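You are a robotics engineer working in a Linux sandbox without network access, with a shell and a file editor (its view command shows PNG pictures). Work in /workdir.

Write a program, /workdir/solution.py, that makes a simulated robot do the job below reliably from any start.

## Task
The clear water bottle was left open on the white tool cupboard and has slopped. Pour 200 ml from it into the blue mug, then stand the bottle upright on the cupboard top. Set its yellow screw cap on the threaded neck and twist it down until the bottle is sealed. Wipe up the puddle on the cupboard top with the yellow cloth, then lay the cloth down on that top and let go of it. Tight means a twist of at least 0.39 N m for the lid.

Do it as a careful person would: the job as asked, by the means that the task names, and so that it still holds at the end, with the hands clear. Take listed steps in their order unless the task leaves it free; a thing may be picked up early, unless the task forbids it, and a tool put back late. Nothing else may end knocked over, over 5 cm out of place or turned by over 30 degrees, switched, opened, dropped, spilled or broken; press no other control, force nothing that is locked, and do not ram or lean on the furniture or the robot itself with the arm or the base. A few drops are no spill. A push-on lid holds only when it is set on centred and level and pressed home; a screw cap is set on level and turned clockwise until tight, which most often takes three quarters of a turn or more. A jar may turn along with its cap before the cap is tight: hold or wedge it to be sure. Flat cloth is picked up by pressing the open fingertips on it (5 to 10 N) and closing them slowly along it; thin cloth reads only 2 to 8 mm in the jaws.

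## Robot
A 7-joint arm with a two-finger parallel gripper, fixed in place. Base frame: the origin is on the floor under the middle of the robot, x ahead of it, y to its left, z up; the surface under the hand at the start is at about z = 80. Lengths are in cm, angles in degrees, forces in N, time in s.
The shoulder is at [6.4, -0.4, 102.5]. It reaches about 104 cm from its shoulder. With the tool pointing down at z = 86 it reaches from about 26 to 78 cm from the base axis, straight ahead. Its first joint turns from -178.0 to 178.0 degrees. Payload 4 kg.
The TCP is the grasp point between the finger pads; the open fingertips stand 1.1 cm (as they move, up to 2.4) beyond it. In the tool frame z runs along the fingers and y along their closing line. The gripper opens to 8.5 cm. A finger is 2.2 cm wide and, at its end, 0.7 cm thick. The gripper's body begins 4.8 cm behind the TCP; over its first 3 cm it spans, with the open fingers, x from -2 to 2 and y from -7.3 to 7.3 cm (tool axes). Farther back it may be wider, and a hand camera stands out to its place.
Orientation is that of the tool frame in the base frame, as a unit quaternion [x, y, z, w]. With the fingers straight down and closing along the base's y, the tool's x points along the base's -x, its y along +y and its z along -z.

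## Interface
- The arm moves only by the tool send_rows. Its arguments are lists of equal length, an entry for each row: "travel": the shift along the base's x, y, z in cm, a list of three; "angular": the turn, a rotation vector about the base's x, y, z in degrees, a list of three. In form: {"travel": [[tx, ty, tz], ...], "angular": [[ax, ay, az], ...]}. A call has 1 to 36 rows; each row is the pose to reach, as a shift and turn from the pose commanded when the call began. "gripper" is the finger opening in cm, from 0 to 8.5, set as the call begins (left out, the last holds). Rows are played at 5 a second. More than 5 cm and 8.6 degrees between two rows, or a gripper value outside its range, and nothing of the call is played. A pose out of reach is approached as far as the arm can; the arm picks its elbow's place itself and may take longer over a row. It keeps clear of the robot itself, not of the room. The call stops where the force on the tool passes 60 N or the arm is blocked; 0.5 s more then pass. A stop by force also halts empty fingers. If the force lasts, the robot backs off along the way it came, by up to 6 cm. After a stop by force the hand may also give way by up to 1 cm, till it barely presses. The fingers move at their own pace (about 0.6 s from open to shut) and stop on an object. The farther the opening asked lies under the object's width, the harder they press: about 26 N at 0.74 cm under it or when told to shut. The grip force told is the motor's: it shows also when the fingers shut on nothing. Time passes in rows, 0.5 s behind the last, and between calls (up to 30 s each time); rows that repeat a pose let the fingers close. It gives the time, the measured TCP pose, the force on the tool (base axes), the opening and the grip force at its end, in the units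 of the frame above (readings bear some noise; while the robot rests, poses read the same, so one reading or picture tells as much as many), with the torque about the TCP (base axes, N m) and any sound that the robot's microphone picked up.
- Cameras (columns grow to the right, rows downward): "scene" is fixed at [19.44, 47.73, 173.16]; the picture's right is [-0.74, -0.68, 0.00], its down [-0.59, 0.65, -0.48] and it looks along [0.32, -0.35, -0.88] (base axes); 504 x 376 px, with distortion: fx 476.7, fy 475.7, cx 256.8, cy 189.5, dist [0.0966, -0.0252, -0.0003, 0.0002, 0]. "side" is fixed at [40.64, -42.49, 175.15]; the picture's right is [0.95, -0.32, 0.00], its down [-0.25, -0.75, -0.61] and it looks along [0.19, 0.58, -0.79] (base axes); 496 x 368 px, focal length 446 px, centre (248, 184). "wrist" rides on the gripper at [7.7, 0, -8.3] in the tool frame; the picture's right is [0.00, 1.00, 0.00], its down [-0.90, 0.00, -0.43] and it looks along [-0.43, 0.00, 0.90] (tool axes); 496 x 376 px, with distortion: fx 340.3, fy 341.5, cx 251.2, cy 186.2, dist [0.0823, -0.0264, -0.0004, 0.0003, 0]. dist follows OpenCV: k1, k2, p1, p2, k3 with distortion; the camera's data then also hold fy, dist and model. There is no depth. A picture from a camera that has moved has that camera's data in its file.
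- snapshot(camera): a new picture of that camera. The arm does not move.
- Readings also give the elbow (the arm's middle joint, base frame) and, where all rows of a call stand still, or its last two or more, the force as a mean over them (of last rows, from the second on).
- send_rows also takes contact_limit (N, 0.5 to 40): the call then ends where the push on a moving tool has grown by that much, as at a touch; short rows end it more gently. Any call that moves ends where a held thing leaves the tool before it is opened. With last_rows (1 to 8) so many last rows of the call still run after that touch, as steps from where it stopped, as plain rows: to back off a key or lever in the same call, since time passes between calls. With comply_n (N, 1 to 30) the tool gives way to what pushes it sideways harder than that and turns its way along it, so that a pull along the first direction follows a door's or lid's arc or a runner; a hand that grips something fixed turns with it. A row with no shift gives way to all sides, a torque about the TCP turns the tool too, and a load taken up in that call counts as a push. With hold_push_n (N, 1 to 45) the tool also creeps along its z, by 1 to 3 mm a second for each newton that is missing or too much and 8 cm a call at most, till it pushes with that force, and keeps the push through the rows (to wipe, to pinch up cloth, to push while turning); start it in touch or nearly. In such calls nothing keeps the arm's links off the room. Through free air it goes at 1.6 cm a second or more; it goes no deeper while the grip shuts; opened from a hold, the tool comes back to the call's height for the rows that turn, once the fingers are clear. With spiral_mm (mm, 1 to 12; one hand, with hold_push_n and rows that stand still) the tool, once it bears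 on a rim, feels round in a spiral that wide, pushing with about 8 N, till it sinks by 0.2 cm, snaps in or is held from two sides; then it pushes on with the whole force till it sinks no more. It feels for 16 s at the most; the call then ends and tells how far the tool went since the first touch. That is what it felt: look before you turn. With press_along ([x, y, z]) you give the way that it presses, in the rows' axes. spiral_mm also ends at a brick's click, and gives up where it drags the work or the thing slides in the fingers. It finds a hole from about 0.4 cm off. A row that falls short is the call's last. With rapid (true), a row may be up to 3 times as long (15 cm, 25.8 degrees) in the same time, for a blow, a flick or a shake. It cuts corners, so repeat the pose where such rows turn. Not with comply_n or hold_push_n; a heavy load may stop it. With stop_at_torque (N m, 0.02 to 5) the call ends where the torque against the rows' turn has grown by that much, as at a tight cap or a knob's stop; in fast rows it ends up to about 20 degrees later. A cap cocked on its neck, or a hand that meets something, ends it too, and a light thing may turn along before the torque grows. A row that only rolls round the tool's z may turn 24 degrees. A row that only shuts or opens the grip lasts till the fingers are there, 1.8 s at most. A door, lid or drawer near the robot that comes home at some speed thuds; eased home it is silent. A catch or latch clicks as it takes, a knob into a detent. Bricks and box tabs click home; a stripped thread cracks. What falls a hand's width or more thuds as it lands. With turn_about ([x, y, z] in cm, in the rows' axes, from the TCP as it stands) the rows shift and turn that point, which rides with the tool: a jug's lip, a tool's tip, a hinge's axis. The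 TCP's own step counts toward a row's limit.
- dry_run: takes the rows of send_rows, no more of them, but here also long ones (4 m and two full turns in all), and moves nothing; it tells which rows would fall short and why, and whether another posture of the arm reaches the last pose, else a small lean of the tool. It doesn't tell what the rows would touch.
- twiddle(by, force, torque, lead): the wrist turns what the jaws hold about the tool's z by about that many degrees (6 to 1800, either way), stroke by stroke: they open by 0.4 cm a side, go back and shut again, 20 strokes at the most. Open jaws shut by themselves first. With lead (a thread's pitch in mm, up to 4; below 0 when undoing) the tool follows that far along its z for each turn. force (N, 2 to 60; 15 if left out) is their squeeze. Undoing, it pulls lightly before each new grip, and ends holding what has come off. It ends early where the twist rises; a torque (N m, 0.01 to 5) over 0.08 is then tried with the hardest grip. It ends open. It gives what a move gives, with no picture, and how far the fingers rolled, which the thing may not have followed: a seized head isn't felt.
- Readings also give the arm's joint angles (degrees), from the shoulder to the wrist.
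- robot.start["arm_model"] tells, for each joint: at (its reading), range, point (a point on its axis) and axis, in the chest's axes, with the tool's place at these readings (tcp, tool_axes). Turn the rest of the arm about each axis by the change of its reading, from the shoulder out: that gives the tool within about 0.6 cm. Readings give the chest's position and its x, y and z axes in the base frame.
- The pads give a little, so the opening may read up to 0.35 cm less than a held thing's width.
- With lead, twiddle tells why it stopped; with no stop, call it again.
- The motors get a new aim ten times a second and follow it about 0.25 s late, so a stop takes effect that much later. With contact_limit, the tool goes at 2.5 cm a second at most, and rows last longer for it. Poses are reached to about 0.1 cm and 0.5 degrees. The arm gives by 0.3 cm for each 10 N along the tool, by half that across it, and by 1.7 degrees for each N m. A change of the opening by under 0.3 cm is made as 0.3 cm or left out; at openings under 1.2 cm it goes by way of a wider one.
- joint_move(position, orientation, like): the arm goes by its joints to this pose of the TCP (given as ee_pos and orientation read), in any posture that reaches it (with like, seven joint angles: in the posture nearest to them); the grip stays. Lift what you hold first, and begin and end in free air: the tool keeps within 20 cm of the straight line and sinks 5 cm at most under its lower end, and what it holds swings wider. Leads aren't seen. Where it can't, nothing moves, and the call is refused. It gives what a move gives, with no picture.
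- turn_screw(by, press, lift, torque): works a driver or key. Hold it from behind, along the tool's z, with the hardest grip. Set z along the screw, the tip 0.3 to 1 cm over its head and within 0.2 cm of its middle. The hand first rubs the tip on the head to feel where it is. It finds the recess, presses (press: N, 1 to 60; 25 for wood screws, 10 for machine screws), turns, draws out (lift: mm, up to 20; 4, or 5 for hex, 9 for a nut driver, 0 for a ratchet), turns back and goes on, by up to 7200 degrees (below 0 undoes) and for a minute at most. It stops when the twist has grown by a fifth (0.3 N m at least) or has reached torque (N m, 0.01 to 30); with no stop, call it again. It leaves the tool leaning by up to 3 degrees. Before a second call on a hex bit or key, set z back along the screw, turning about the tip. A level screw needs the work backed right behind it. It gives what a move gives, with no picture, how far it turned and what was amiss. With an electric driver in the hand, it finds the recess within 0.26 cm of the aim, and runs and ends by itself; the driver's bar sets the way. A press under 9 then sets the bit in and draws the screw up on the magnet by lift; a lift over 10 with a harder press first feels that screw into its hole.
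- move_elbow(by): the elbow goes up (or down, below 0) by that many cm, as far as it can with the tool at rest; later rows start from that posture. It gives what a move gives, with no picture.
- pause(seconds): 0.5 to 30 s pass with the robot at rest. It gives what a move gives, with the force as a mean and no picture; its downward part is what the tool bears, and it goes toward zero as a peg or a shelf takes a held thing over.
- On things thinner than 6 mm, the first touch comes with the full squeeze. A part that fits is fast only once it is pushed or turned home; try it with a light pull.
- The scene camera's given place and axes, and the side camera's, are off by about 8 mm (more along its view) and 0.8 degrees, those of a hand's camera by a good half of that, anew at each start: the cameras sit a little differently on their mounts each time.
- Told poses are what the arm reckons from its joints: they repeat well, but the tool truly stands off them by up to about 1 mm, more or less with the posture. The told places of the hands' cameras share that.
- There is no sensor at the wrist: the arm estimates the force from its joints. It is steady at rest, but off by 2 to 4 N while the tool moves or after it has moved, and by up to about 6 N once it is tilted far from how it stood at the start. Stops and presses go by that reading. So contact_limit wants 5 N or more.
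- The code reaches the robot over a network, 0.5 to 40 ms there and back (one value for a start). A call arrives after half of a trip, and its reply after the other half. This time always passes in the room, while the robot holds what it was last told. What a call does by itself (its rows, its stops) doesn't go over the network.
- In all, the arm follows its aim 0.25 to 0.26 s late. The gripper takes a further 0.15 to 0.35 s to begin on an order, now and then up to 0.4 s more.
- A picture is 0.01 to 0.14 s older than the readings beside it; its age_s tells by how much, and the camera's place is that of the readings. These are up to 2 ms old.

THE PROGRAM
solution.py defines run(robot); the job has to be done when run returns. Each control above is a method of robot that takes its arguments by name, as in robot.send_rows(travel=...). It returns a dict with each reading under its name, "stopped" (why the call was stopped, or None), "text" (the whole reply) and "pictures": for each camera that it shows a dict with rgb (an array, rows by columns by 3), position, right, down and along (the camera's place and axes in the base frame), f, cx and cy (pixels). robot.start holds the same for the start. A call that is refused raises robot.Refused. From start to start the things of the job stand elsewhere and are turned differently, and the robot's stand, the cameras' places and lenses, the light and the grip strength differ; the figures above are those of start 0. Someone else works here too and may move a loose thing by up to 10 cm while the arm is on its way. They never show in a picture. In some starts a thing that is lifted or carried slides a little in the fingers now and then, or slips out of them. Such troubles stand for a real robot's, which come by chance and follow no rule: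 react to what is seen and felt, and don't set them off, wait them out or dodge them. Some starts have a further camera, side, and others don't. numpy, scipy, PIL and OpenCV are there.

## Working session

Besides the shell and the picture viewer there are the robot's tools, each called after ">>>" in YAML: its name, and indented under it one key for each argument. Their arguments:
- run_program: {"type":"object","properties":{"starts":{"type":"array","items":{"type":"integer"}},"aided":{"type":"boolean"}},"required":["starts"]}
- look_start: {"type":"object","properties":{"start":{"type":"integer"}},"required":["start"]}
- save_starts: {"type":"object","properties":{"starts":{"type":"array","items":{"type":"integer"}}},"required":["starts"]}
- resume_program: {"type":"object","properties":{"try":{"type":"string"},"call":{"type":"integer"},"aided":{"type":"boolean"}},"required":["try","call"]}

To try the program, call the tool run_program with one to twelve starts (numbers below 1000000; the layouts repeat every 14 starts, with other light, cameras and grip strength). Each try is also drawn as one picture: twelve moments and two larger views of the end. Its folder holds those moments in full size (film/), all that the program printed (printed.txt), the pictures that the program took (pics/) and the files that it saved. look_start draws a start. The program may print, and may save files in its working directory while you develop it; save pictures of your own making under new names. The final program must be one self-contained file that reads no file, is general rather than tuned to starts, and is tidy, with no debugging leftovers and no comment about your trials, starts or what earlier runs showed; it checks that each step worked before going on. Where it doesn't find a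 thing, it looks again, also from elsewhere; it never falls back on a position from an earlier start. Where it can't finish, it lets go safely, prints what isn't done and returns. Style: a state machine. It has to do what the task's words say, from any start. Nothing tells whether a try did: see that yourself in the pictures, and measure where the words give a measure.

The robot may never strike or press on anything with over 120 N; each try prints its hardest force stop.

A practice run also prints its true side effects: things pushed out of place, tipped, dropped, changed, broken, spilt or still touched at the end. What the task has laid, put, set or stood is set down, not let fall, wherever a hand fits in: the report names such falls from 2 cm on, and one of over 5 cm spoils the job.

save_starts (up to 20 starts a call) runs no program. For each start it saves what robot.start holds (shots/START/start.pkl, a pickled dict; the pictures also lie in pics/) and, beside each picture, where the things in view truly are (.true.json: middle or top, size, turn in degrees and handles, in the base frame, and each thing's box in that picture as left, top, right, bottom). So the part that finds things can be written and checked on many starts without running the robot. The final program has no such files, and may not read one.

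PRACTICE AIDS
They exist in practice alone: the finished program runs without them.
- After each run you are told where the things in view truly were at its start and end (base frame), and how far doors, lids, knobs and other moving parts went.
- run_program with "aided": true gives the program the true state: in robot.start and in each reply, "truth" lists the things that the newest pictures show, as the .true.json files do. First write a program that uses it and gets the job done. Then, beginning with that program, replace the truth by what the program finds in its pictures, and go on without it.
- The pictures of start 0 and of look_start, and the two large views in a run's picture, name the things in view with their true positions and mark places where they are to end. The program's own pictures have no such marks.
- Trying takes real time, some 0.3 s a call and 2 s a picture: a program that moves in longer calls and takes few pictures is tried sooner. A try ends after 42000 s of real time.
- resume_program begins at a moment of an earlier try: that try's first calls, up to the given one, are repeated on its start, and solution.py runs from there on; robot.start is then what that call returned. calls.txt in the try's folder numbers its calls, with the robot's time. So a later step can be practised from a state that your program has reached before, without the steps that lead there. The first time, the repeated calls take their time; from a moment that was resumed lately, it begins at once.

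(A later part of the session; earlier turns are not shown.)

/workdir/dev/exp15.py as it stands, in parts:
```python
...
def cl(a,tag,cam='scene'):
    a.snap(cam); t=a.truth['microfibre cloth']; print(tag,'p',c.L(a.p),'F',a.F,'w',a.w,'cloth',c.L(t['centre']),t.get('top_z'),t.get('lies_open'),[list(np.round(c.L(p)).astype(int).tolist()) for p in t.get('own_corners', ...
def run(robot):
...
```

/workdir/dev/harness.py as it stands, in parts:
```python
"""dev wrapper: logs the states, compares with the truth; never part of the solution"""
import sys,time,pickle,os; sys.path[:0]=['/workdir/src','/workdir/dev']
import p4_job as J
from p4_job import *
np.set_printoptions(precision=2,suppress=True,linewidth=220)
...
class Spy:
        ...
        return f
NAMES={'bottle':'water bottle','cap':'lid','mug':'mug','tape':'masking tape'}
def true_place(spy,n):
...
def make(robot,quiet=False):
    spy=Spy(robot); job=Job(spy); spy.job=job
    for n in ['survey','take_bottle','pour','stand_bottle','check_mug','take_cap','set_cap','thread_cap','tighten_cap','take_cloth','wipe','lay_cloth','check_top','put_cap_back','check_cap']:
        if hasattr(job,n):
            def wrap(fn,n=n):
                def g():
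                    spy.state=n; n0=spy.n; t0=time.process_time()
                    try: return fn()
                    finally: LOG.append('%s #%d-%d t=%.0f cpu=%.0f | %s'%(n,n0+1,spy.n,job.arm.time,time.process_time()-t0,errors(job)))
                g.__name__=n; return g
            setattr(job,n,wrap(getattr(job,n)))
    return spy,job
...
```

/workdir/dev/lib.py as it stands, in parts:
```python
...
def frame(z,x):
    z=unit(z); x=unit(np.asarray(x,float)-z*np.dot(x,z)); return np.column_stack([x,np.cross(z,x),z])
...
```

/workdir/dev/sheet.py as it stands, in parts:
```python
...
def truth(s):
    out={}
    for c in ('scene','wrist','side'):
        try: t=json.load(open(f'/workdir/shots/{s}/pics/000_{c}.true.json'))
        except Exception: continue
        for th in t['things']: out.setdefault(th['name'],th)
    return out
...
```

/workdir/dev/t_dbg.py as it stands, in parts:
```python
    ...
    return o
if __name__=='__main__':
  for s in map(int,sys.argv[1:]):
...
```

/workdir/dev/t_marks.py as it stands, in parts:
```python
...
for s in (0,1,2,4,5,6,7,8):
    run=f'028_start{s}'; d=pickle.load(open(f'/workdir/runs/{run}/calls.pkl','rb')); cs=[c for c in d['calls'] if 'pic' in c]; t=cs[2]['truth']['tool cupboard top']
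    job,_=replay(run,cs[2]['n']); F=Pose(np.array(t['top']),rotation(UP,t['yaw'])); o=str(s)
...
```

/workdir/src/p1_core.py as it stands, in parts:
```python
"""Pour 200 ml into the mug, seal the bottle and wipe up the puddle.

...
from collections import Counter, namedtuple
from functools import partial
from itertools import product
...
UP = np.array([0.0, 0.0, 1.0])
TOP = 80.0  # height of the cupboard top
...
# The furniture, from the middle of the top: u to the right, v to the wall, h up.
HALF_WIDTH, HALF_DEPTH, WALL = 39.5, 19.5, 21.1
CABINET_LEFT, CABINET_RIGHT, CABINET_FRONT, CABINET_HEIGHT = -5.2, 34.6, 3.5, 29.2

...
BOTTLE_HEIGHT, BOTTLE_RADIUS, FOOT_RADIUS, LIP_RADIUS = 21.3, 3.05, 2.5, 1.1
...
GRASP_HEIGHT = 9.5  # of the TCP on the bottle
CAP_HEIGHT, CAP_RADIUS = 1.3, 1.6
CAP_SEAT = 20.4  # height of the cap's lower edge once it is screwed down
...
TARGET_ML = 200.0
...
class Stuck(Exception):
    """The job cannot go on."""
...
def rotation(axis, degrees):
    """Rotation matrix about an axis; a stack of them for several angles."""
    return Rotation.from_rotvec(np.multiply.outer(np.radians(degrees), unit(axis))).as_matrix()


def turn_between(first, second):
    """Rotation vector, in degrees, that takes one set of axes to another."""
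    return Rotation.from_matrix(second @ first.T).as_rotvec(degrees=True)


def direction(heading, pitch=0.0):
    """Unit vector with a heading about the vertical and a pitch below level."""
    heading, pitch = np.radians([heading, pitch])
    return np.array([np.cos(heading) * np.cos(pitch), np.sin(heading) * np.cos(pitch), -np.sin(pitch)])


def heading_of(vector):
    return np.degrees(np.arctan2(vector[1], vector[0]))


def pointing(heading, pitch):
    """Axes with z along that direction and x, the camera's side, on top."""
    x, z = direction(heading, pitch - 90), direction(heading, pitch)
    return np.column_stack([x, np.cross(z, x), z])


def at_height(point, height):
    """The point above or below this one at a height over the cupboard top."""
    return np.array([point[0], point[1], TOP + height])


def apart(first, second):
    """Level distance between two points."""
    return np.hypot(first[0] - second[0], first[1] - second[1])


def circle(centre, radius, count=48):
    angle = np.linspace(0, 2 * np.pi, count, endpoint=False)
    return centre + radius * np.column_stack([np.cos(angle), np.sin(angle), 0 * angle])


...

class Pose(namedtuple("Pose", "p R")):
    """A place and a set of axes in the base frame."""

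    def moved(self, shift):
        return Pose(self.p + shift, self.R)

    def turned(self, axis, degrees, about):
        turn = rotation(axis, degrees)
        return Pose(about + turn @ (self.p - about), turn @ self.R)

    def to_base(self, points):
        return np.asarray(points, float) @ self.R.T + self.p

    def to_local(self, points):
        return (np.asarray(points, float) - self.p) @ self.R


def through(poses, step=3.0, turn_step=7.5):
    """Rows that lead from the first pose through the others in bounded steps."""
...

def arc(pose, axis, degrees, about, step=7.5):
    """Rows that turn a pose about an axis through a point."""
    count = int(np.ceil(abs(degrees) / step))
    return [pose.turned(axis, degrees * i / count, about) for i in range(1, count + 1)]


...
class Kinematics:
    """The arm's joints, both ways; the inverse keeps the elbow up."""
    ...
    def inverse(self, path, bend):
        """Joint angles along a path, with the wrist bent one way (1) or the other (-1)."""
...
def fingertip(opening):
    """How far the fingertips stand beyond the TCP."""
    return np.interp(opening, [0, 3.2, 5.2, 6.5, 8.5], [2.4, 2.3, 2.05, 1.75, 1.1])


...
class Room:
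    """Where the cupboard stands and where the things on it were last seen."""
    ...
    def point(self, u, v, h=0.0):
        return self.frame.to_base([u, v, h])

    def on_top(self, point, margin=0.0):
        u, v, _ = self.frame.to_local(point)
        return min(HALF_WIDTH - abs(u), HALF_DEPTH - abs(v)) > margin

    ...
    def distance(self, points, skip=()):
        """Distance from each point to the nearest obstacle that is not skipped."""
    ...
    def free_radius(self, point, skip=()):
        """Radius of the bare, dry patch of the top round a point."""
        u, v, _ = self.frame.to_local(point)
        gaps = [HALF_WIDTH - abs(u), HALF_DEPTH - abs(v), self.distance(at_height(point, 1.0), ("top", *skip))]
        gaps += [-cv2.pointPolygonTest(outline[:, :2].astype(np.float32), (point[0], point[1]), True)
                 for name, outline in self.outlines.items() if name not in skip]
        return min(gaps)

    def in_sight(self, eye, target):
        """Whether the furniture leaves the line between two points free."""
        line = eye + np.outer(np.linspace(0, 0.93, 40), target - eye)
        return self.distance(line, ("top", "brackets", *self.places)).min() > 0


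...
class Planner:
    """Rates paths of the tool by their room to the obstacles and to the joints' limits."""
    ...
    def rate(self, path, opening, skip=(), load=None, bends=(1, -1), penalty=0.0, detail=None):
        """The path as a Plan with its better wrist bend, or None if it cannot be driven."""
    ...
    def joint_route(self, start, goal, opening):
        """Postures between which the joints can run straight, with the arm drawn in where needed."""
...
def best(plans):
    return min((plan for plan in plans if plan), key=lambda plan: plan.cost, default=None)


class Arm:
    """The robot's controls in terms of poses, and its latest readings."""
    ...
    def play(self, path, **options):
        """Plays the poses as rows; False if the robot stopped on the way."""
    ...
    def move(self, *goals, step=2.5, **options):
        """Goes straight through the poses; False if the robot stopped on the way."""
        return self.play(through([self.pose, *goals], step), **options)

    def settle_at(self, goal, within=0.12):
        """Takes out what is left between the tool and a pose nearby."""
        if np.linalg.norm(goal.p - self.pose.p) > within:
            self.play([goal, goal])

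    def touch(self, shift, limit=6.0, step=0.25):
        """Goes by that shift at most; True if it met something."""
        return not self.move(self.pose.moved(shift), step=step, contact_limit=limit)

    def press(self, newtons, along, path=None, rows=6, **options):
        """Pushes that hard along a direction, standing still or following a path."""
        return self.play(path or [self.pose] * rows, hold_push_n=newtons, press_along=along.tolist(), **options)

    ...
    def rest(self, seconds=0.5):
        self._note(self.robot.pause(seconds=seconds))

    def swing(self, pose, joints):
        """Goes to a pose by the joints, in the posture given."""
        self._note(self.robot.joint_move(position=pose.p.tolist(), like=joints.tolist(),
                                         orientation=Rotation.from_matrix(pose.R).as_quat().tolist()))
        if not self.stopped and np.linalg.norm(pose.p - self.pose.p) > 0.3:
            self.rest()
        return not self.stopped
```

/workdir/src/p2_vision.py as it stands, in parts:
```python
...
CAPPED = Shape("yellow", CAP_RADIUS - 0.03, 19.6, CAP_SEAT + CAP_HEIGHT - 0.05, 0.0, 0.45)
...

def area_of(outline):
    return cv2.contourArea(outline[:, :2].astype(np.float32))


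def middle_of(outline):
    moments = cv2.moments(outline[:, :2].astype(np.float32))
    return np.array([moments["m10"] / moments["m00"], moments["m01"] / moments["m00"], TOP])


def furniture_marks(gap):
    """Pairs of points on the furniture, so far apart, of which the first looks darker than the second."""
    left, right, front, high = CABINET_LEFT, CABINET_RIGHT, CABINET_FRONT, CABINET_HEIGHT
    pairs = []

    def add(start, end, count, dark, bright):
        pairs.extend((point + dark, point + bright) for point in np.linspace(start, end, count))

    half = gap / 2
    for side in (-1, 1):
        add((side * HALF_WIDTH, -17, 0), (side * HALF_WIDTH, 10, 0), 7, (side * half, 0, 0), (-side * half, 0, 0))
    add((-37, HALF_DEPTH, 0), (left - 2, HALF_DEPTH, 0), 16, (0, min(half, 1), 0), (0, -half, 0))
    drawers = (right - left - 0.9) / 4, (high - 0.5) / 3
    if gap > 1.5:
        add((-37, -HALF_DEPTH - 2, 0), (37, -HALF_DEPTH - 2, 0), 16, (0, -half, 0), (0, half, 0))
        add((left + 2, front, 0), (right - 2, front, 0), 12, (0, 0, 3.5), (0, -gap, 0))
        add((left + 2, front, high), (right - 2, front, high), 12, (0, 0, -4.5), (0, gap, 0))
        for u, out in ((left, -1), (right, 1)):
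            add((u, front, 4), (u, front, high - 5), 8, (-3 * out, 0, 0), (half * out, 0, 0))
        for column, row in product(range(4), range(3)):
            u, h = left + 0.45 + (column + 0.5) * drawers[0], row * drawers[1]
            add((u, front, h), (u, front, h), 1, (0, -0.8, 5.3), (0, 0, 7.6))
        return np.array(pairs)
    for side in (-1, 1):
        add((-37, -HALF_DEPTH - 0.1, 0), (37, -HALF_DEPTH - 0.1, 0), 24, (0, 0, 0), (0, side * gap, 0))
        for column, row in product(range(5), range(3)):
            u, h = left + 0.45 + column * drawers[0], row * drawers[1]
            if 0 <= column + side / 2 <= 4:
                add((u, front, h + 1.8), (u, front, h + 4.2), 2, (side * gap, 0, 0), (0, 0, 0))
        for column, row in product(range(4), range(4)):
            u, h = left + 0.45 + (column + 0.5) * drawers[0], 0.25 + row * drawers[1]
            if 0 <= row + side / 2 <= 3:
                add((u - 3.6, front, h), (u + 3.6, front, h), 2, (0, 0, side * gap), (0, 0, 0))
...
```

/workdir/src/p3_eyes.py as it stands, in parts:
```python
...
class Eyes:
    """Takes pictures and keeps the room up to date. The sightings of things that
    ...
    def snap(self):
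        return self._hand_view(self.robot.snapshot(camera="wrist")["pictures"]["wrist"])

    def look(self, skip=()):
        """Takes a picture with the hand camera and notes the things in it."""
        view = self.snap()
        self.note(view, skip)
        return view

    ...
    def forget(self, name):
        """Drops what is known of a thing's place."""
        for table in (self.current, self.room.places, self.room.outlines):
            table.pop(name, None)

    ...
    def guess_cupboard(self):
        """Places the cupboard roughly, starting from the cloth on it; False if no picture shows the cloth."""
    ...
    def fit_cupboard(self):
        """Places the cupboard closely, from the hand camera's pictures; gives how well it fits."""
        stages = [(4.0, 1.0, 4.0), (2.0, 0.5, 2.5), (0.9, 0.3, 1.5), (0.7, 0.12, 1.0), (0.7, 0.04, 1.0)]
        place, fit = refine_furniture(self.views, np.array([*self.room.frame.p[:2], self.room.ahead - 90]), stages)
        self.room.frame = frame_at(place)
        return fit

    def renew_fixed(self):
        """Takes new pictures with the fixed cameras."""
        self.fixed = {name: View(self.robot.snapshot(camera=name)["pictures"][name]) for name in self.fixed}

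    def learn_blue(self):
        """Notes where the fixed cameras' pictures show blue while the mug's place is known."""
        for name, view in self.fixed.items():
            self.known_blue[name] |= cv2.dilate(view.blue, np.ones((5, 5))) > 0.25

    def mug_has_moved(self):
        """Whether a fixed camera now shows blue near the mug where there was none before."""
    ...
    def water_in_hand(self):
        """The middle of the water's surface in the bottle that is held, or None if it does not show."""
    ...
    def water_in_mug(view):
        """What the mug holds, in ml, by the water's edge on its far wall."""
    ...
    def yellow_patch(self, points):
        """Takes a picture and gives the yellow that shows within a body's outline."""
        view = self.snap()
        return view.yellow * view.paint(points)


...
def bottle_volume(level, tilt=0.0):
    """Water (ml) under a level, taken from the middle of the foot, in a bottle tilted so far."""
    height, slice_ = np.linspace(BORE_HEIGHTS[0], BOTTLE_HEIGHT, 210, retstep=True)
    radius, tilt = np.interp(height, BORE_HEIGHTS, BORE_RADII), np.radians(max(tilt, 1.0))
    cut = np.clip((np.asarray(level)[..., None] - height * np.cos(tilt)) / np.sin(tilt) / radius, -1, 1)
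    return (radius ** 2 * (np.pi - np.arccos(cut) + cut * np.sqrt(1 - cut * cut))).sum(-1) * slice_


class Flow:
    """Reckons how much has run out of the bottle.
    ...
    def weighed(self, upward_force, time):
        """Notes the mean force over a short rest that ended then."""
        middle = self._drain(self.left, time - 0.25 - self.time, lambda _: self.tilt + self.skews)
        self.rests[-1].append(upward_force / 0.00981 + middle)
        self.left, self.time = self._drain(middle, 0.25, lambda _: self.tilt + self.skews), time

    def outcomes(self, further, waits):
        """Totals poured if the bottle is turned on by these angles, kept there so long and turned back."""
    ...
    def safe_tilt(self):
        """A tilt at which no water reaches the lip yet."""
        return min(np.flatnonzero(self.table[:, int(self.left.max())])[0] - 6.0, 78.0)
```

```bash
cd /workdir; python3 - <<'E'
s=open('src/p1_core.py').read()
s=s.replace("HALF_WIDTH, HALF_DEPTH, WALL = 39.5, 19.5, 21.1","HALF_WIDTH, HALF_DEPTH, WALL = 40.0, 20.0, 21.1")
s=s.replace("= -5.2, 34.6, 3.5, 29.2","= -5.0, 35.0, 3.25, 29.2")
s=s.replace('''    def on_top(self, point''','''    def place_of(self, name):
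        """Where a thing was last seen, or None."""
        return middle_of(self.outlines[name]) if name in self.outlines else self.places.get(name)

    def on_top(self, point''')
s=s.replace('''class Pose(namedtuple''','''def area_of(outline):
    return cv2.contourArea(outline[:, :2].astype(np.float32))


def middle_of(outline):
    moments = cv2.moments(outline[:, :2].astype(np.float32))
    return np.array([moments["m10"] / moments["m00"], moments["m01"] / moments["m00"], TOP])


class Pose(namedtuple''')
s=s.replace('''    def to_base(self, points):''','''    def backed(self, distance):
        """The pose drawn back along the level part of its z."""
        return self.moved(-distance * direction(heading_of(self.R[:, 2])))

    def raised_to(self, height):
        return Pose(at_height(self.p, height), self.R)

    @property
    def height(self):
        return self.p[2] - TOP

    def to_base(self, points):''')
s=s.replace('''def arc(pose''','''def dense(poses):
    return [poses[0], *through(poses)]


def arc(pose''')
open('src/p1_core.py','w').write(s)
s=open('src/p2_vision.py').read()
a=s.index('def area_of'); b=s.index('def furniture_marks')
s=s[:a]+s[b:]
s=s.replace("drawers = (right - left - 0.9) / 4","drawers = (right - left - 1.3) / 4").replace("left + 0.45 +","left + 0.65 +").replace("-HALF_DEPTH - 0.1, 0)","-HALF_DEPTH - 0.15, 0)")
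open('src/p2_vision.py','w').write(s)
E
cat > src/p4_job.py <<'E'
from p3_eyes import *


# ------------------------------------------------------------------ planning

CARRY_HEIGHT = 1.8  # of the bottle's foot
CAP_OPENING = 5.0
CLOTH_OPENING = 6.5
WEDGE_TILT = 40.0
WEDGE_TWIST = 36.0

Stroke = namedtuple("Stroke", "heading lean span")
Wedge = namedtuple("Wedge", "grip stood tilting away slide")


def bottle_balls(tool, foot, heights=(3, 7, 11, 13, 17, 20.5)):
    """Balls round the upright bottle, in the frame of the tool that holds it."""
    return np.array([[*tool.to_local(foot + h * UP), np.interp(h, [13, 19], [BOTTLE_RADIUS, 1.6])] for h in heights])


def cap_grip(under, heading, lean, tip_height):
    """Tool pose with the pads on a cap, given the middle of the cap's underside."""
    axes = pointing(heading, 90 - lean)
    off_middle = 0.45 * np.sin(np.radians(lean)) * axes[:, 0]
    return Pose(under + tip_height * UP - fingertip(2 * CAP_RADIUS) * axes[:, 2] + off_middle, axes)


def tips_at(point, height, heading, lean, opening=0.0):
    """Tool pose with the fingertips' lower edge that high over a point."""
    axes = pointing(heading, 90 - lean)
    return Pose(at_height(point, height + 1.1 * np.sin(np.radians(lean))) - fingertip(opening) * axes[:, 2], axes)


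class Moves:
    """Chooses how each step is done, for the room as it is and the arm as it stands."""

    def __init__(self, arm, kinematics, room):
        self.arm, self.kinematics, self.room = arm, kinematics, room
        self.planner = Planner(kinematics, room)
        self.rate = self.planner.rate
        self.grip_pitch, self.grip_height = 0.0, GRASP_HEIGHT  # of the hand on the bottle

    def view(self, camera_pose, target, distance, turn, pitch, roll):
        """A place to look at a point from, turned about so far left of straight at the wall."""
        def plan(more_turn, more_pitch, farther):
            heading, reach = self.room.ahead + turn + more_turn, distance + farther
            if not self.room.in_sight(target - reach * direction(heading, pitch + more_pitch), target):
                return None
            found = self.rate([camera_pose(target, heading, pitch + more_pitch, reach, roll)], 8.5,
                              penalty=abs(more_turn) / 90 + abs(more_pitch) / 30 + abs(farther) / 20)
            return found and found._replace(cost=found.cost + np.abs(found.joints - self.arm.joints).max() / 600)

        return best(plan(*option) for option in product(range(-60, 61, 15), (-16, -8, 0, 8, 16), (-6, 0, 6, 12)))

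    # The bottle, held by its body

    def grasp(self):
        def plan(turn, pitch, opening):
            grasp = Pose(at_height(self.room.places["bottle"], GRASP_HEIGHT), pointing(self.room.ahead + turn, pitch))
            return self.rate(dense([grasp.backed(9).moved(12 * UP), grasp.backed(5.5), grasp]), opening, ("bottle",),
                             penalty=abs(turn + 15) / 300 + (pitch - 10) / 40 + (8.5 - opening) / 2,
                             detail=(pitch, opening))

        return best(plan(*option) for option in product(range(-88, 73, 8), (10, 18, 26), (8.5, 7.5)))

    def bottle_pose(self, foot, heading):
        """Tool pose with the upright bottle in the hand."""
        return Pose(foot + self.grip_height * UP, pointing(heading, self.grip_pitch))

    def pour_pose(self, heading, side, tilt):
        """Tool pose with the bottle tilted to one side and its lip led over the mug."""
        towards = direction(heading + 90 * side)
        short = np.interp(tilt, [0, 55, 72], [11.5, 2.0, 0.8])
        height = np.interp(tilt, [0, 30, 60, 75, 82, 90, 100],
                           [BOTTLE_HEIGHT + CARRY_HEIGHT, 21.2, 15.7, 13.1, 12.1, 11.2, 10.6])
        lip = at_height(self.room.places["mug"] - short * towards, height)
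        upright = self.bottle_pose(lip - BOTTLE_HEIGHT * UP - LIP_RADIUS * towards, heading)
        return upright.turned(np.cross(UP, towards), tilt, lip)

    def _with_bottle(self, path, skip=(), **options):
        load = bottle_balls(self.arm.pose, self.arm.pose.p - self.grip_height * UP)
        return self.rate(path, self.arm.width, skip, load, (self.arm.bend,), **options)

    def _carry(self, goal):
        """The way for the upright bottle to a pose: direct, or round by the open part of the top."""
        here = self.arm.pose
        ways = [[]] + [[Pose(self.room.point(u, v, here.height), axes)] for axes in (goal.R, here.R)
                       for u, v in ((-20, 4), (-20, -3), (-30, -3), (-14, -10))]
        plans = []
        for way in ways:
            plans.append(self._with_bottle(dense([here, *way, goal]), penalty=0.2 * len(way), detail=[*way, goal]))
            if plans[0] and plans[0].cost < 0.4:
                break
        return best(plans)

    def pour(self):
        plans = []
        for turn, side in product(range(-80, 81, 10), (1, -1)):
            heading = self.room.ahead + turn
            tilting = [self.pour_pose(heading, side, tilt) for tilt in range(0, 101, 10)]
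            over_handle = max(0.0, -direction(heading + 90 * side) @ direction(self.room.handle)) ** 6
            tip = self._with_bottle(tilting, ("mug",), penalty=0.3 * over_handle + abs(turn + 20) / 300)
            way = tip and self._carry(tilting[0])
            plans.append(way and way._replace(cost=way.cost + tip.cost, detail=(way.detail, heading, side)))
        return best(plans)

    def bare_spots(self, radius, skip=()):
        """Points of the top that have a bare, dry patch of that radius round them, with its size."""
        spots = (self.room.point(u, v) for u, v in product(np.arange(-34, 20, 1.0), np.arange(-15, 16, 1.0)))
        return [(spot, free) for spot in spots if (free := self.room.free_radius(spot, skip)) > radius]

    def stand(self):
        """Where to stand the bottle: near the corner, in easy reach and with room to turn the hand."""
        room = self.room

        def drawback(spot, free):
            elbow_room = room.distance(at_height(spot, 25), ("top", *room.places))
            return (apart(spot, room.point(CABINET_LEFT - 12, WALL - 12)) / 30 + max(0, 4.5 - free) / 2
                    + max(0, apart(spot, self.kinematics.shoulder) - 61) / 25 + max(0, 12 - elbow_room) / 5
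                    + max(0, 15 - apart(spot, room.places["cap"])) / 4)

        chosen = None
        for cost, spot in sorted(((drawback(*each), each[0]) for each in self.bare_spots(3.3)), key=itemgetter(0))[::2]:
            if chosen and cost > chosen.cost - 0.25:
                break
            for heading in room.ahead + np.arange(-75, 61, 15):
                down = self.bottle_pose(spot, heading)
                leave = self.rate(dense([down, down.backed(6), down.backed(9).moved(12 * UP)]), 8.5,
                                  bends=(self.arm.bend,))
                way = leave and self._carry(down.moved(CARRY_HEIGHT * UP))
                turn = np.linalg.norm(turn_between(self.arm.pose.R, down.R))
                chosen = best([chosen, way and leave._replace(cost=cost + way.cost + leave.cost + turn / 400,
                                                              detail=way.detail)])
        return chosen

    # The cap

    def _hides(self, tool, point):
        """A penalty if the hand camera would see a yellow thing at that point against the cloth."""
        ray = point - tool.to_base([7.7, 0, -8.3])
        behind = point + ray * (TOP - point[2]) / ray[2]
        outline = self.room.outlines["cloth"][:, :2].astype(np.float32)
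        return np.clip(1 + cv2.pointPolygonTest(outline, (behind[0], behind[1]), True) / 4, 0, 1)

    def _stroke(self, lean):
        """The best stroke for running the cap down with the tool leaning so far."""
        under = at_height(self.room.places["bottle"], CAP_SEAT + 0.2)

        def plan(turn, span):
            stroke = Stroke(self.room.ahead + turn + span / 2, lean, span)
            grip = cap_grip(under, stroke.heading, lean, 0.25)
            hover = grip.moved(6.5 * UP)
            return self.rate([hover, grip, *arc(grip, -UP, span, under, 15)], CAP_OPENING, ("bottle", "cap"), bends=(1,),
                             penalty=(110 - span) / 150 + lean / 20 + self._hides(hover, under), detail=stroke)

        return best(plan(*option) for option in product(range(-180, 180, 10), (110, 80, 55)))

    def pick_cap(self):
        """Picks the cap up so that the hand can also set it on and run it down."""
        plans = []
        for lean in (0, 10, 20, 30, 38):
            stroke = self._stroke(lean)
            for turn in range(-180, 180, 20) if stroke else ():
                grip = cap_grip(self.room.places["cap"], stroke.detail.heading + turn, lean,
                                0.2 + 1.1 * np.sin(np.radians(lean)))
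                high = grip.raised_to(stroke.path[0].height)
                path = dense([grip.moved(6.5 * UP), grip, high, stroke.path[0]])
                plans.append(self.rate(path, CAP_OPENING, ("cap",), bends=(1,), penalty=stroke.cost + abs(turn) / 900,
                                       detail=(grip, high, stroke.detail)))
            if best(plans) and best(plans).cost < (lean + 10) / 20:
                break
        return best(plans)

    def wedge(self):
        """Plans the grip on the cap and the way into the corner, with the twist at its end."""
        room, foot = self.room, self.room.places["bottle"]
        under = at_height(foot, CAP_SEAT)
        plans = []
        for skew, slide in product((0, -8, 8, -16, 16), (4, 7, 10, 13, 16)):
            inwards = room.ahead - 45 + skew
            away = -direction(inwards)
            pivot = room.point(CABINET_LEFT - 2.8, WALL - 2.2) + FOOT_RADIUS * np.cos(np.radians(WEDGE_TILT)) * away
            start = pivot + (slide - FOOT_RADIUS) * away
            track = np.linspace(pivot + 2 * away, start, 6)
            if min(room.free_radius(point, ("bottle",)) for point in track) < 3.2:
                continue
            for lean, turn in product((0, 10, 20, 30, 38), (0, -15, 15)):
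                grip = cap_grip(under, inwards + WEDGE_TWIST / 2 + turn, lean, 0.1)
                stood = grip.moved(start - foot)
                tilting = arc(stood, np.cross(UP, away), WEDGE_TILT, start + FOOT_RADIUS * away, 2.5)
                wedged = tilting[-1].moved(-slide * away)
                axis = direction(inwards, 90 - WEDGE_TILT)
                path = (dense([grip.moved(5 * UP), grip, stood]) + tilting[3::4] + through([tilting[-1], wedged])
                        + arc(wedged, axis, WEDGE_TWIST, wedged.to_base(grip.to_local(under)), 12))
                plans.append(self.rate(path, 4.0, ("bottle",), bottle_balls(grip, foot, (6, 10, 13)),
                                       penalty=lean / 20 + abs(skew) / 20 + abs(turn) / 40 + apart(start, foot) / 30,
                                       detail=Wedge(grip, stood, tilting, away, slide)))
        return best(plans)

    # The cloth

    def pinch(self):
        def plan(turn, lean):
            pinch = tips_at(self.room.place_of("cloth"), 0.5, self.room.ahead + turn, lean, CLOTH_OPENING)
            return self.rate(dense([pinch.moved(18 * UP), pinch]), CLOTH_OPENING, bends=(1,),
                             penalty=lean / 20 + abs(turn + 90) / 200)

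        return best(plan(*option) for option in product(range(-150, 91, 15), (0, 10, 20)))

    def _lanes(self):
        """Ends of the strokes that cover the puddle, kept off the things beside it."""
        room = self.room
        local = room.frame.to_local(room.outlines["puddle"])
        low, high = local.min(0), local.max(0)
        ends = []
        for lane, v in enumerate(np.linspace(low[1] + 0.6, high[1] - 0.6, int((high[1] - low[1]) / 3) + 2)):
            points = [room.point(u, v) for u in np.arange(low[0] - 3.5, high[0] + 1.5, 0.5)]
            points = [point for point in points if room.free_radius(point, ("puddle", "cloth")) > 4.3]
            ends += [points[0], points[-1]][::(-1) ** lane] if points else []
        return ends

    def wipe(self):
        here, ends = self.arm.pose, self._lanes()

        def plan(turn, lean):
            poses = [tips_at(end, 1.7, self.room.ahead + turn, lean) for end in ends]
            return self.rate(dense([here, poses[0].raised_to(here.height), *poses]), 0.7, bends=(self.arm.bend,),
                             penalty=lean / 30 + abs(turn + 90) / 200, detail=poses)

        return best(plan(*option) for option in product(range(-150, 31, 15), (0, 10, 20, 30, 40))) if ends else None
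E
cat > src/p5_job.py <<'E'
from p4_job import *


# ------------------------------------------------------------------- the job

class Job:
    """The state machine. Each state is a method that returns the next one, or None at the end."""
    VISITS = 8  # to one state, at most

    def __init__(self, robot):
        self.refused = robot.Refused
        self.arm, self.room = Arm(robot), Room()
        self.eyes = Eyes(robot, self.arm, self.room)
        self.moves = Moves(self.arm, Kinematics(robot.start), self.room)
        self.visits = Counter()
        self.to_do = ["pour the water", "stand the bottle up", "seal the bottle", "wipe up the puddle",
                      "lay the cloth down"]
        self.held = None  # name of what is in the fingers
        self.home = None  # tool pose at which that was picked up
        self.fill = None  # ml in the bottle at first
        self.in_mug = 0.0
        self.water_height = None  # in the bottle that is held
        self.stroke = None  # of the hand on the cap
        self.cap_in_hand = None  # middle of its underside, in the tool frame
        self.cap_look = None  # its yellow in the hand camera's picture

    def run(self):
        state = self.survey
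        try:
            while state:
                self.visits[state.__name__] += 1
                if self.visits[state.__name__] > self.VISITS:
                    raise Stuck(f"the step '{state.__name__}' keeps failing")
                state = state()
        except (Stuck, self.refused) as trouble:
            print(f"Stopped: {trouble}.")
            self.let_go()
        print(f"Not done: {', '.join(self.to_do)}." if self.to_do else "The job is done.")

    def finished(self, step):
        if step in self.to_do:
            self.to_do.remove(step)

    def let_go(self):
        """Puts what is held back where it came from, and takes the hand away."""
        arm = self.arm
        with suppress(self.refused):
            if self.held:
                arm.move(self.home.raised_to(max(arm.pose.height, self.home.height + 2)), step=1.5, contact_limit=15)
                self.set_down(self.home.height + (2.0 if self.held == "cloth" else 0.0))
                arm.grip(min(arm.width + 2.5, 8.5))
            arm.move(arm.pose.moved(-6 * arm.pose.R[:, 2]), contact_limit=10)

    # ---------------------------------------------------- getting about, looking

    @staticmethod
    def need(plan, aim):
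        if plan is None:
            raise Stuck(f"the arm finds no way to {aim}")
        return plan

    def travel(self, plan, opening):
        """Takes the empty hand to where a plan begins."""
        arm, kinematics = self.arm, self.moves.kinematics
        route = self.moves.planner.joint_route(arm.joints, plan.joints, arm.width)
        for pose, joints in zip([*map(kinematics.pose, route[:-1]), plan.path[0]], route):
            try:
                arrived = arm.swing(pose, joints)
            except self.refused:
                arrived = arm.play([*map(kinematics.pose, np.linspace(arm.joints, joints, 20)[1:-1]), pose, pose],
                                   contact_limit=20)
            if not arrived:
                raise Stuck("the arm was stopped on its way")
        if abs(opening - arm.width) > 0.3:
            arm.grip(opening, rows=2)

    def look_at(self, target, distance, turn=-15, pitch=62, roll=0):
        self.travel(self.need(self.moves.view(self.eyes.pose_for, target, distance, turn, pitch, roll), "look"), 8.5)
        return self.eyes.look()

    def search(self, name):
        """Looks for a thing where it was last, then all over the top; gives the picture that shows it."""
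        last, height = self.room.place_of(name), dict(bottle=16.0, mug=5.0).get(name, 0.0)
        spots = [] if last is None else [(last + height * UP, 50 if name == "cloth" else 36, -20, 70)]
        spots += [(self.room.point(u, v, height / 2), 50, turn, 70)
                  for u, v, turn in ((-22, 5, 0), (-2, -8, -30), (-14, 10, -50), (-26, -8, 20), (20, -8, -45))]
        for spot in spots:
            view = self.look_at(*spot)
            if name in view.found:
                return view
        raise Stuck(f"the {name} is nowhere to be seen")

    def last_look(self, name, aimed_at):
        """The small shift that a thing needs after one more look, or None if it has to be planned for anew."""
        if name not in self.eyes.look().found:
            self.search(name)
            return None
        shift = self.room.place_of(name) - aimed_at
        return shift if np.linalg.norm(shift) < 0.7 else None

    def set_down(self, height):
        """Lowers what is held until it bears, at a little under that height of the TCP at the latest."""
        arm = self.arm
        for _ in range(3):
            before = arm.force[2]
            if not arm.touch((height - 0.25 - arm.pose.height) * UP) or arm.pose.height < height + 0.2:
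                return
            if arm.force[2] - before > 5:
                return

    # ------------------------------------------------------------------ survey

    def survey(self):
        """Finds the cupboard and the things on it."""
        eyes, room = self.eyes, self.room
        if not eyes.guess_cupboard():
            return self.look_round
        views = []
        for u, v, h, *how in ((-21, 7, 6, 50, -10, 70, 0), (3, -6, 0, 44, -35, 68, 0), (-23, 11, 9, 42, -40, 60, -90)):
            views.append(self.look_at(room.point(u, v, h), *how))
            fit = eyes.fit_cupboard()
        if fit < 0.5:
            return self.look_round
        for name in ("mug", "bottle", "cap", "puddle", "cloth"):
            if not any(name in view.found for view in views):
                views.append(self.search(name))
        eyes.renew_fixed()
        eyes.learn_blue()
        return self.take_bottle

    def look_round(self):
        """Takes new pictures, with the hand turned and a little higher."""
        arm = self.arm
        arm.move(arm.pose.turned(UP, np.copysign(50, arm.joints[6]), arm.pose.p).moved(2 * UP), contact_limit=15)
        self.eyes.snap()
        self.eyes.renew_fixed()
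        return self.survey

    # ----------------------------------------------------------------- pouring

    def take_bottle(self):
        arm, moves, aimed_at = self.arm, self.moves, self.room.places["bottle"]
        plan = self.need(moves.grasp(), "grasp the bottle")
        moves.grip_pitch, opening = plan.detail
        moves.grip_height = GRASP_HEIGHT
        self.travel(plan, opening)
        shift = self.last_look("bottle", aimed_at)
        if shift is None:
            return self.take_bottle
        grasp = plan.path[-1].moved(shift)
        arm.move(grasp.backed(5.5))
        arm.move(grasp, grasp, step=1.2)
        arm.grip(5.3, rows=5)
        water = self.eyes.water_in_hand()
        if not 5.55 < arm.width < 6.4 or (water is not None and apart(water, arm.pose.p) > 1.2):
            arm.grip(opening)
            arm.move(grasp.backed(5.5), plan.path[0])
            self.search("bottle")
            return self.take_bottle
        self.water_height = None if water is None else water[2] - TOP
        if self.fill is None and water is not None:
            self.fill = bottle_volume(self.water_height)
        self.held, self.home = "bottle", grasp
        self.eyes.forget("bottle")
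        lifted = grasp.moved(CARRY_HEIGHT * UP)
        return self.pour if self.carry([lifted, lifted.backed(5.5)]) else self.bottle_lost

    def carry(self, poses):
        """Moves the bottle gently; False if it has left the fingers."""
        self.arm.move(*poses, step=1.3)
        return self.arm.width > 5.5

    def bottle_lost(self):
        """Gets the hand clear of a bottle that slipped, and finds it again."""
        arm = self.arm
        arm.grip(8.5)
        self.held = None
        self.room.places["bottle"] = at_height(arm.pose.p, 0)
        arm.move(arm.pose.backed(6), arm.pose.backed(8).moved(12 * UP), step=2.0)
        self.search("bottle")
        return self.check_mug

    def allow_for_slide(self):
        """Sees how far the bottle has slid down in the fingers."""
        water = self.eyes.water_in_hand()
        if water is not None and self.water_height is not None:
            self.moves.grip_height = self.arm.pose.p[2] - water[2] + self.water_height

    def pour(self):
        arm = self.arm
        way, heading, side = self.need(self.moves.pour(), "pour").detail
        if not self.carry(way):
            return self.bottle_lost
        self.allow_for_slide()
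        pose_at = partial(self.moves.pour_pose, heading, side)
        flow = Flow(350 - self.in_mug, 35) if self.fill is None else Flow(self.fill - self.in_mug, 9)
        tilt = flow.safe_tilt()
        arm.play([pose_at(angle) for angle in np.linspace(0, tilt, 24)])
        if self.visits["pour"] > 3 or not self.eyes.mug_has_moved():
            tilt = self.meter_out(flow, pose_at, tilt)
        arm.play([pose_at(angle) for angle in np.linspace(tilt, 0, 18)])
        return self.stand_bottle if arm.width > 5.5 else self.bottle_lost

    def meter_out(self, flow, pose_at, tilt):
        """Tips the bottle in a few brisk steps, weighing it between them; gives the tilt it ends at."""
        arm, wanted = self.arm, TARGET_ML - self.in_mug
        upright = pose_at(0).R.T @ UP

        def turn(tilts, rows):
            arm.play([pose_at(angle) for angle in tilts])
            flow.turned(rows, np.degrees(np.arccos((arm.pose.R @ upright)[2])), arm.time)
            return tilts[-1]

        flow.time, flow.tilt, weighings = arm.time, tilt, 3
        for _ in range(25):
            soon, later = flow.outcomes(0, [1.1, 3.5])
            if soon > wanted or arm.width < 5.5:
                break
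            if weighings >= 3 and tilt < 104 and later < wanted:
                amount = min(wanted, flow.poured + (75 if flow.poured < 30 else 135))
                steps = np.arange(1, 105.5 - tilt, 0.5)
                step = np.interp(amount, flow.outcomes(steps, 3.8), steps)
                rows = int(np.ceil(step / flow.ON))
                tilt, weighings = turn(np.linspace(tilt, tilt + step, rows + 1)[1:], rows), 0
            else:
                arm.rest()
                flow.weighed(arm.force[2], arm.time)
                weighings += 1
        wait = np.abs(flow.outcomes(0, flow.ROW * np.arange(7)) - wanted).argmin()
        return turn([tilt] * wait + [tilt - flow.BACK * row for row in range(1, 7)], 6)

    def stand_bottle(self):
        arm, plan = self.arm, self.need(self.moves.stand(), "stand the bottle up")
        if not self.carry(plan.detail):
            return self.bottle_lost
        self.set_down(plan.path[0].height)
        arm.grip(8.5)
        self.held = None
        self.room.places["bottle"] = at_height(plan.path[0].p, 0)
        arm.move(*plan.path[1:], step=2.0)
        if "bottle" not in self.eyes.look().found:
            self.search("bottle")
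        return self.check_mug

    def check_mug(self):
        """Reads the mug's level from two sides; what is missing is poured after."""
        readings = []
        for turn in (10, -35):
            view = self.look_at(at_height(self.room.places["mug"], 7), 24, turn, 54)
            readings.append(self.eyes.water_in_mug(view if "mug" in view.found else self.search("mug")))
        self.in_mug = np.mean(readings)
        if self.in_mug < TARGET_ML - 16:
            self.eyes.renew_fixed()
            self.eyes.learn_blue()
            return self.take_bottle
        if self.in_mug < TARGET_ML + 25:
            self.finished("pour the water")
        self.finished("stand the bottle up")
        return self.take_cap

    # ----------------------------------------------------------------- capping

    def take_cap(self):
        arm, aimed_at = self.arm, self.room.places["cap"]
        plan = self.need(self.moves.pick_cap(), "pick the cap up")
        self.travel(plan, CAP_OPENING)
        shift = self.last_look("cap", aimed_at)
        if shift is None:
            return self.take_cap
        grip, high, self.stroke = plan.detail
        grip = grip.moved(shift)
        arm.move(grip.moved(1.5 * UP), grip.moved(0.5 * UP), grip, grip, step=2.0)
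        arm.settle_at(grip)
        arm.grip(2.5)
        self.held, self.home = "cap", grip
        self.note_cap_in_hand(self.room.places["cap"])
        if not self.holds_cap():
            return self.put_cap_back
        self.eyes.forget("cap")
        arm.move(grip.moved(2 * UP), high)
        return self.set_cap

    def note_cap_in_hand(self, under):
        self.cap_in_hand = self.arm.pose.to_local(under) * [1, 0, 1]
        self.cap_look = self.eyes.yellow_patch(self.cap_outline())

    def cap_outline(self):
        under = self.arm.pose.to_base(self.cap_in_hand)
        return np.vstack([circle(under + height * UP, CAP_RADIUS + 0.3) for height in (-0.1, CAP_HEIGHT + 0.3)])

    def holds_cap(self):
        return 2.85 < self.arm.width < 3.45

    def put_cap_back(self):
        """Sets a cap that sits badly in the fingers down again, to take it anew."""
        arm = self.arm
        if self.holds_cap():
            arm.move(arm.pose.raised_to(max(arm.pose.height, BOTTLE_HEIGHT + 5)))
            arm.move(self.home.raised_to(arm.pose.height), self.home.moved(1.5 * UP))
            self.set_down(self.home.height)
        arm.grip(CAP_OPENING)
        arm.move(arm.pose.moved(5 * UP))
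        self.held = None
        self.room.places["cap"] = at_height(self.home.to_base(self.cap_in_hand), 0)
        self.search("cap")
        return self.take_cap

    def over_neck(self, height):
        """Tool pose that holds the cap's underside at that height on the bottle's axis."""
        axes = pointing(self.stroke.heading, 90 - self.stroke.lean)
        return Pose(at_height(self.room.places["bottle"], height) - axes @ self.cap_in_hand, axes)

    def set_cap(self):
        arm, aimed_at = self.arm, self.room.places["bottle"]
        arm.move(self.over_neck(CAP_SEAT + 6.7))
        if not self.holds_cap():
            return self.put_cap_back
        view = self.eyes.look(skip=("cap",))
        if ("bottle" not in view.found or apart(self.room.places["bottle"], aimed_at) > 1.5
                or (view.yellow * self.cap_look).sum() < 0.9 * (self.cap_look ** 2).sum()):
            self.room.places.setdefault("bottle", aimed_at)
            return self.put_cap_back
        near = self.over_neck(BOTTLE_HEIGHT + 0.6)
        arm.move(near, near, step=1.5)
        arm.settle_at(near, 0.07)
        arm.touch(-2.0 * UP, step=0.15)
        arm.press(8, -UP)
        if arm.pose.to_base(self.cap_in_hand)[2] - TOP > CAP_SEAT + 0.6:
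            arm.move(arm.pose.moved(2 * UP))
            return self.set_cap if self.visits["set_cap"] % 2 else self.put_cap_back
        self.held = None
        return self.thread_cap

    def unload(self, along):
        """Takes the push along a direction off, so that the hand stays put when it opens."""
        for _ in range(4):
            push = -self.arm.force @ along
            if push < 3.5:
                return
            self.arm.play([self.arm.pose.moved(-0.045 * push * along)] * 2)

    def thread_cap(self):
        """Runs the cap down stroke by stroke. Once it seats, the bottle merely turns along."""
        arm, (heading, lean, span) = self.arm, self.stroke
        axis = at_height(self.room.places["bottle"], CAP_SEAT + 0.15)
        start = cap_grip(axis, heading, lean, 0.25)
        for stroke in range(int(np.ceil(430 / span))):
            if stroke:
                arm.play([*arc(start, -UP, span, axis)[::-1], start, start])
            arm.grip(0, rows=3)
            arm.press(8, -UP, rows=4)
            arm.press(8, -UP, arc(arm.pose, -UP, span, axis))
            self.unload(-UP)
            arm.grip(4.6, rows=2)
        arm.move(arm.pose.moved(5 * UP))
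        self.eyes.shapes["bottle"] = CAPPED
        self.eyes.shapes.pop("cap", None)
        self.eyes.current.pop("bottle", None)
        return self.tighten_cap

    def tighten_cap(self):
        arm, aimed_at = self.arm, self.room.places["bottle"]
        plan = self.need(self.moves.wedge(), "wedge the bottle in the corner")
        self.travel(plan, 4.6)
        self.eyes.look()
        grip, stood, tilting, away, slide = plan.detail
        on_axis, down = grip.to_local(at_height(aimed_at, CAP_SEAT)), grip.R.T @ -UP
        grip = grip.moved(self.room.places["bottle"] - aimed_at)
        arm.move(grip.moved(1.5 * UP), grip, grip, step=1.5)
        arm.settle_at(grip)
        arm.grip(0)
        squeeze = arm.squeeze
        self.eyes.snap()
        arm.move(grip.moved(1.2 * UP), step=0.4)
        self.eyes.snap()
        arm.move(stood.moved(1.2 * UP), step=1.2)
        arm.move(stood, step=0.4)
        arm.play(tilting)
        arm.touch(-(slide + 2.5) * away, limit=12, step=0.5)
        self.eyes.snap()
        self.twist(on_axis, down, squeeze)
        self.eyes.snap()
        self.unload(arm.pose.R @ down)
        turned = tilting[-1].R.T @ arm.pose.R
        back = [Pose(pose.to_base(on_axis - turned @ on_axis), pose.R @ turned) for pose in [*tilting[::-1], stood]]
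        arm.move(back[0], step=0.7)
        arm.play(back)
        arm.touch(-1.2 * UP)
        arm.grip(4.8)
        arm.move(arm.pose.moved(6 * UP))
        self.room.places["bottle"] = at_height(stood.to_base(on_axis), 0)
        self.eyes.current.pop("bottle", None)
        self.eyes.look()
        self.finished("seal the bottle")
        return self.take_cloth

    def twist(self, on_axis, down, squeeze):
        """Turns the cap of the wedged bottle, pushing ever harder; gives the greatest twist felt."""
        arm = self.arm
        pushes = min(0.9 * squeeze, 30) * np.array([0.9, 0.9, 0.95, 1.0, 1.05, 1.12])
        arm.press(pushes[0], arm.pose.R @ down, rows=12)
        idle, twists = arm.torque @ arm.pose.R @ down, []
        for push in pushes:
            axis = arm.pose.R @ down
            arm.press(push, axis, arc(arm.pose, axis, WEDGE_TWIST / len(pushes), arm.pose.to_base(on_axis), 1.0))
            twists.append(idle - arm.torque @ axis)
        return twists

    # ------------------------------------------------------------------ wiping

    def take_cloth(self):
        arm = self.arm
        self.search("cloth")
        plan = self.need(self.moves.pinch(), "pick the cloth up")
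        self.travel(plan, CLOTH_OPENING)
        pinch = plan.path[-1]
        arm.move(pinch.moved(3 * UP))
        arm.touch(-3.5 * UP, limit=5, step=0.2)
        arm.press(7, -UP, rows=5)
        for opening in (5.2, 3.9, 2.6, 1.3, 0):
            arm.press(7, -UP, rows=4, gripper=opening)
        self.held, self.home = "cloth", pinch
        arm.move(arm.pose.moved(5 * UP), step=1.0)
        arm.move(plan.path[0], step=2.0)
        self.eyes.snap()
        return self.wipe if self.holds_cloth() else self.take_cloth

    def holds_cloth(self):
        if self.arm.width < 0.15:
            self.held = None
        return self.held is not None

    def wipe(self):
        arm = self.arm
        poses, lifted = self.need(self.moves.wipe(), "wipe").detail, arm.pose
        arm.move(poses[0].raised_to(lifted.height), poses[0].moved(1.5 * UP), step=2.0)
        if self.holds_cloth():
            arm.press(7, -UP, rows=8)
            for goal in [*poses[1:], *poses[-2::-1]]:
                arm.press(7, -UP, through([arm.pose, goal.raised_to(arm.pose.height)], 0.9))
        arm.move(arm.pose.raised_to(lifted.height), lifted, step=2.0)
        return self.lay_cloth if self.holds_cloth() else self.take_cloth

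    def lay_cloth(self):
        arm = self.arm
        arm.move(arm.pose.raised_to(5.5), step=1.5)
        arm.touch(-2.0 * UP, limit=5)
        arm.grip(6.0)
        self.held = None
        arm.move(arm.pose.moved(15 * UP))
        return self.check_top

    def check_top(self):
        """Sees that the cloth lies on the top and that the puddle is gone."""
        self.search("cloth")
        place = self.room.place_of("puddle")
        self.eyes.forget("puddle")
        if "puddle" in self.look_at(place, 36, -35, 68).found:
            return self.take_cloth
        self.finished("wipe up the puddle")
        self.finished("lay the cloth down")
        return None


def run(robot):
    Job(robot).run()
E
sed -i 's/^from functools import partial/from contextlib import suppress\nfrom functools import partial/' src/p1_core.py
sed -i 's/import p4_job as J/import p5_job as J/; s/from p4_job import \*/from p5_job import */' dev/harness.py
python3 - <<'E'
s=open('/workdir/dev/harness.py').read()
s=s.replace("'put_cap_back','check_cap']","'put_cap_back','check_cap','look_round','bottle_lost']")
open('/workdir/dev/harness.py','w').write(s)
E
cat > dev/t_plan.py <<'E'
import sys,time; sys.path[:0]=['/workdir/dev','/workdir/src']
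from p5_job import *; from sheet import load,truth
np.set_printoptions(precision=0,suppress=True,linewidth=200)
class Fake:
    class Refused(Exception): pass
def setup(s):
    r=Fake(); r.start=load(s); t=truth(s); j=Job(r); top=t['tool cupboard top']; room=j.room
    room.frame=Pose(np.array(top['top']),rotation(UP,top['yaw']))
    room.places=dict(bottle=at_height(t['water bottle']['centre'],0),mug=at_height(np.array(t['mug']['centre'])-1.9*direction(t['mug']['yaw']),0),cap=room.point(-4,-4.6),tape=room.point(22.1,-10.6))
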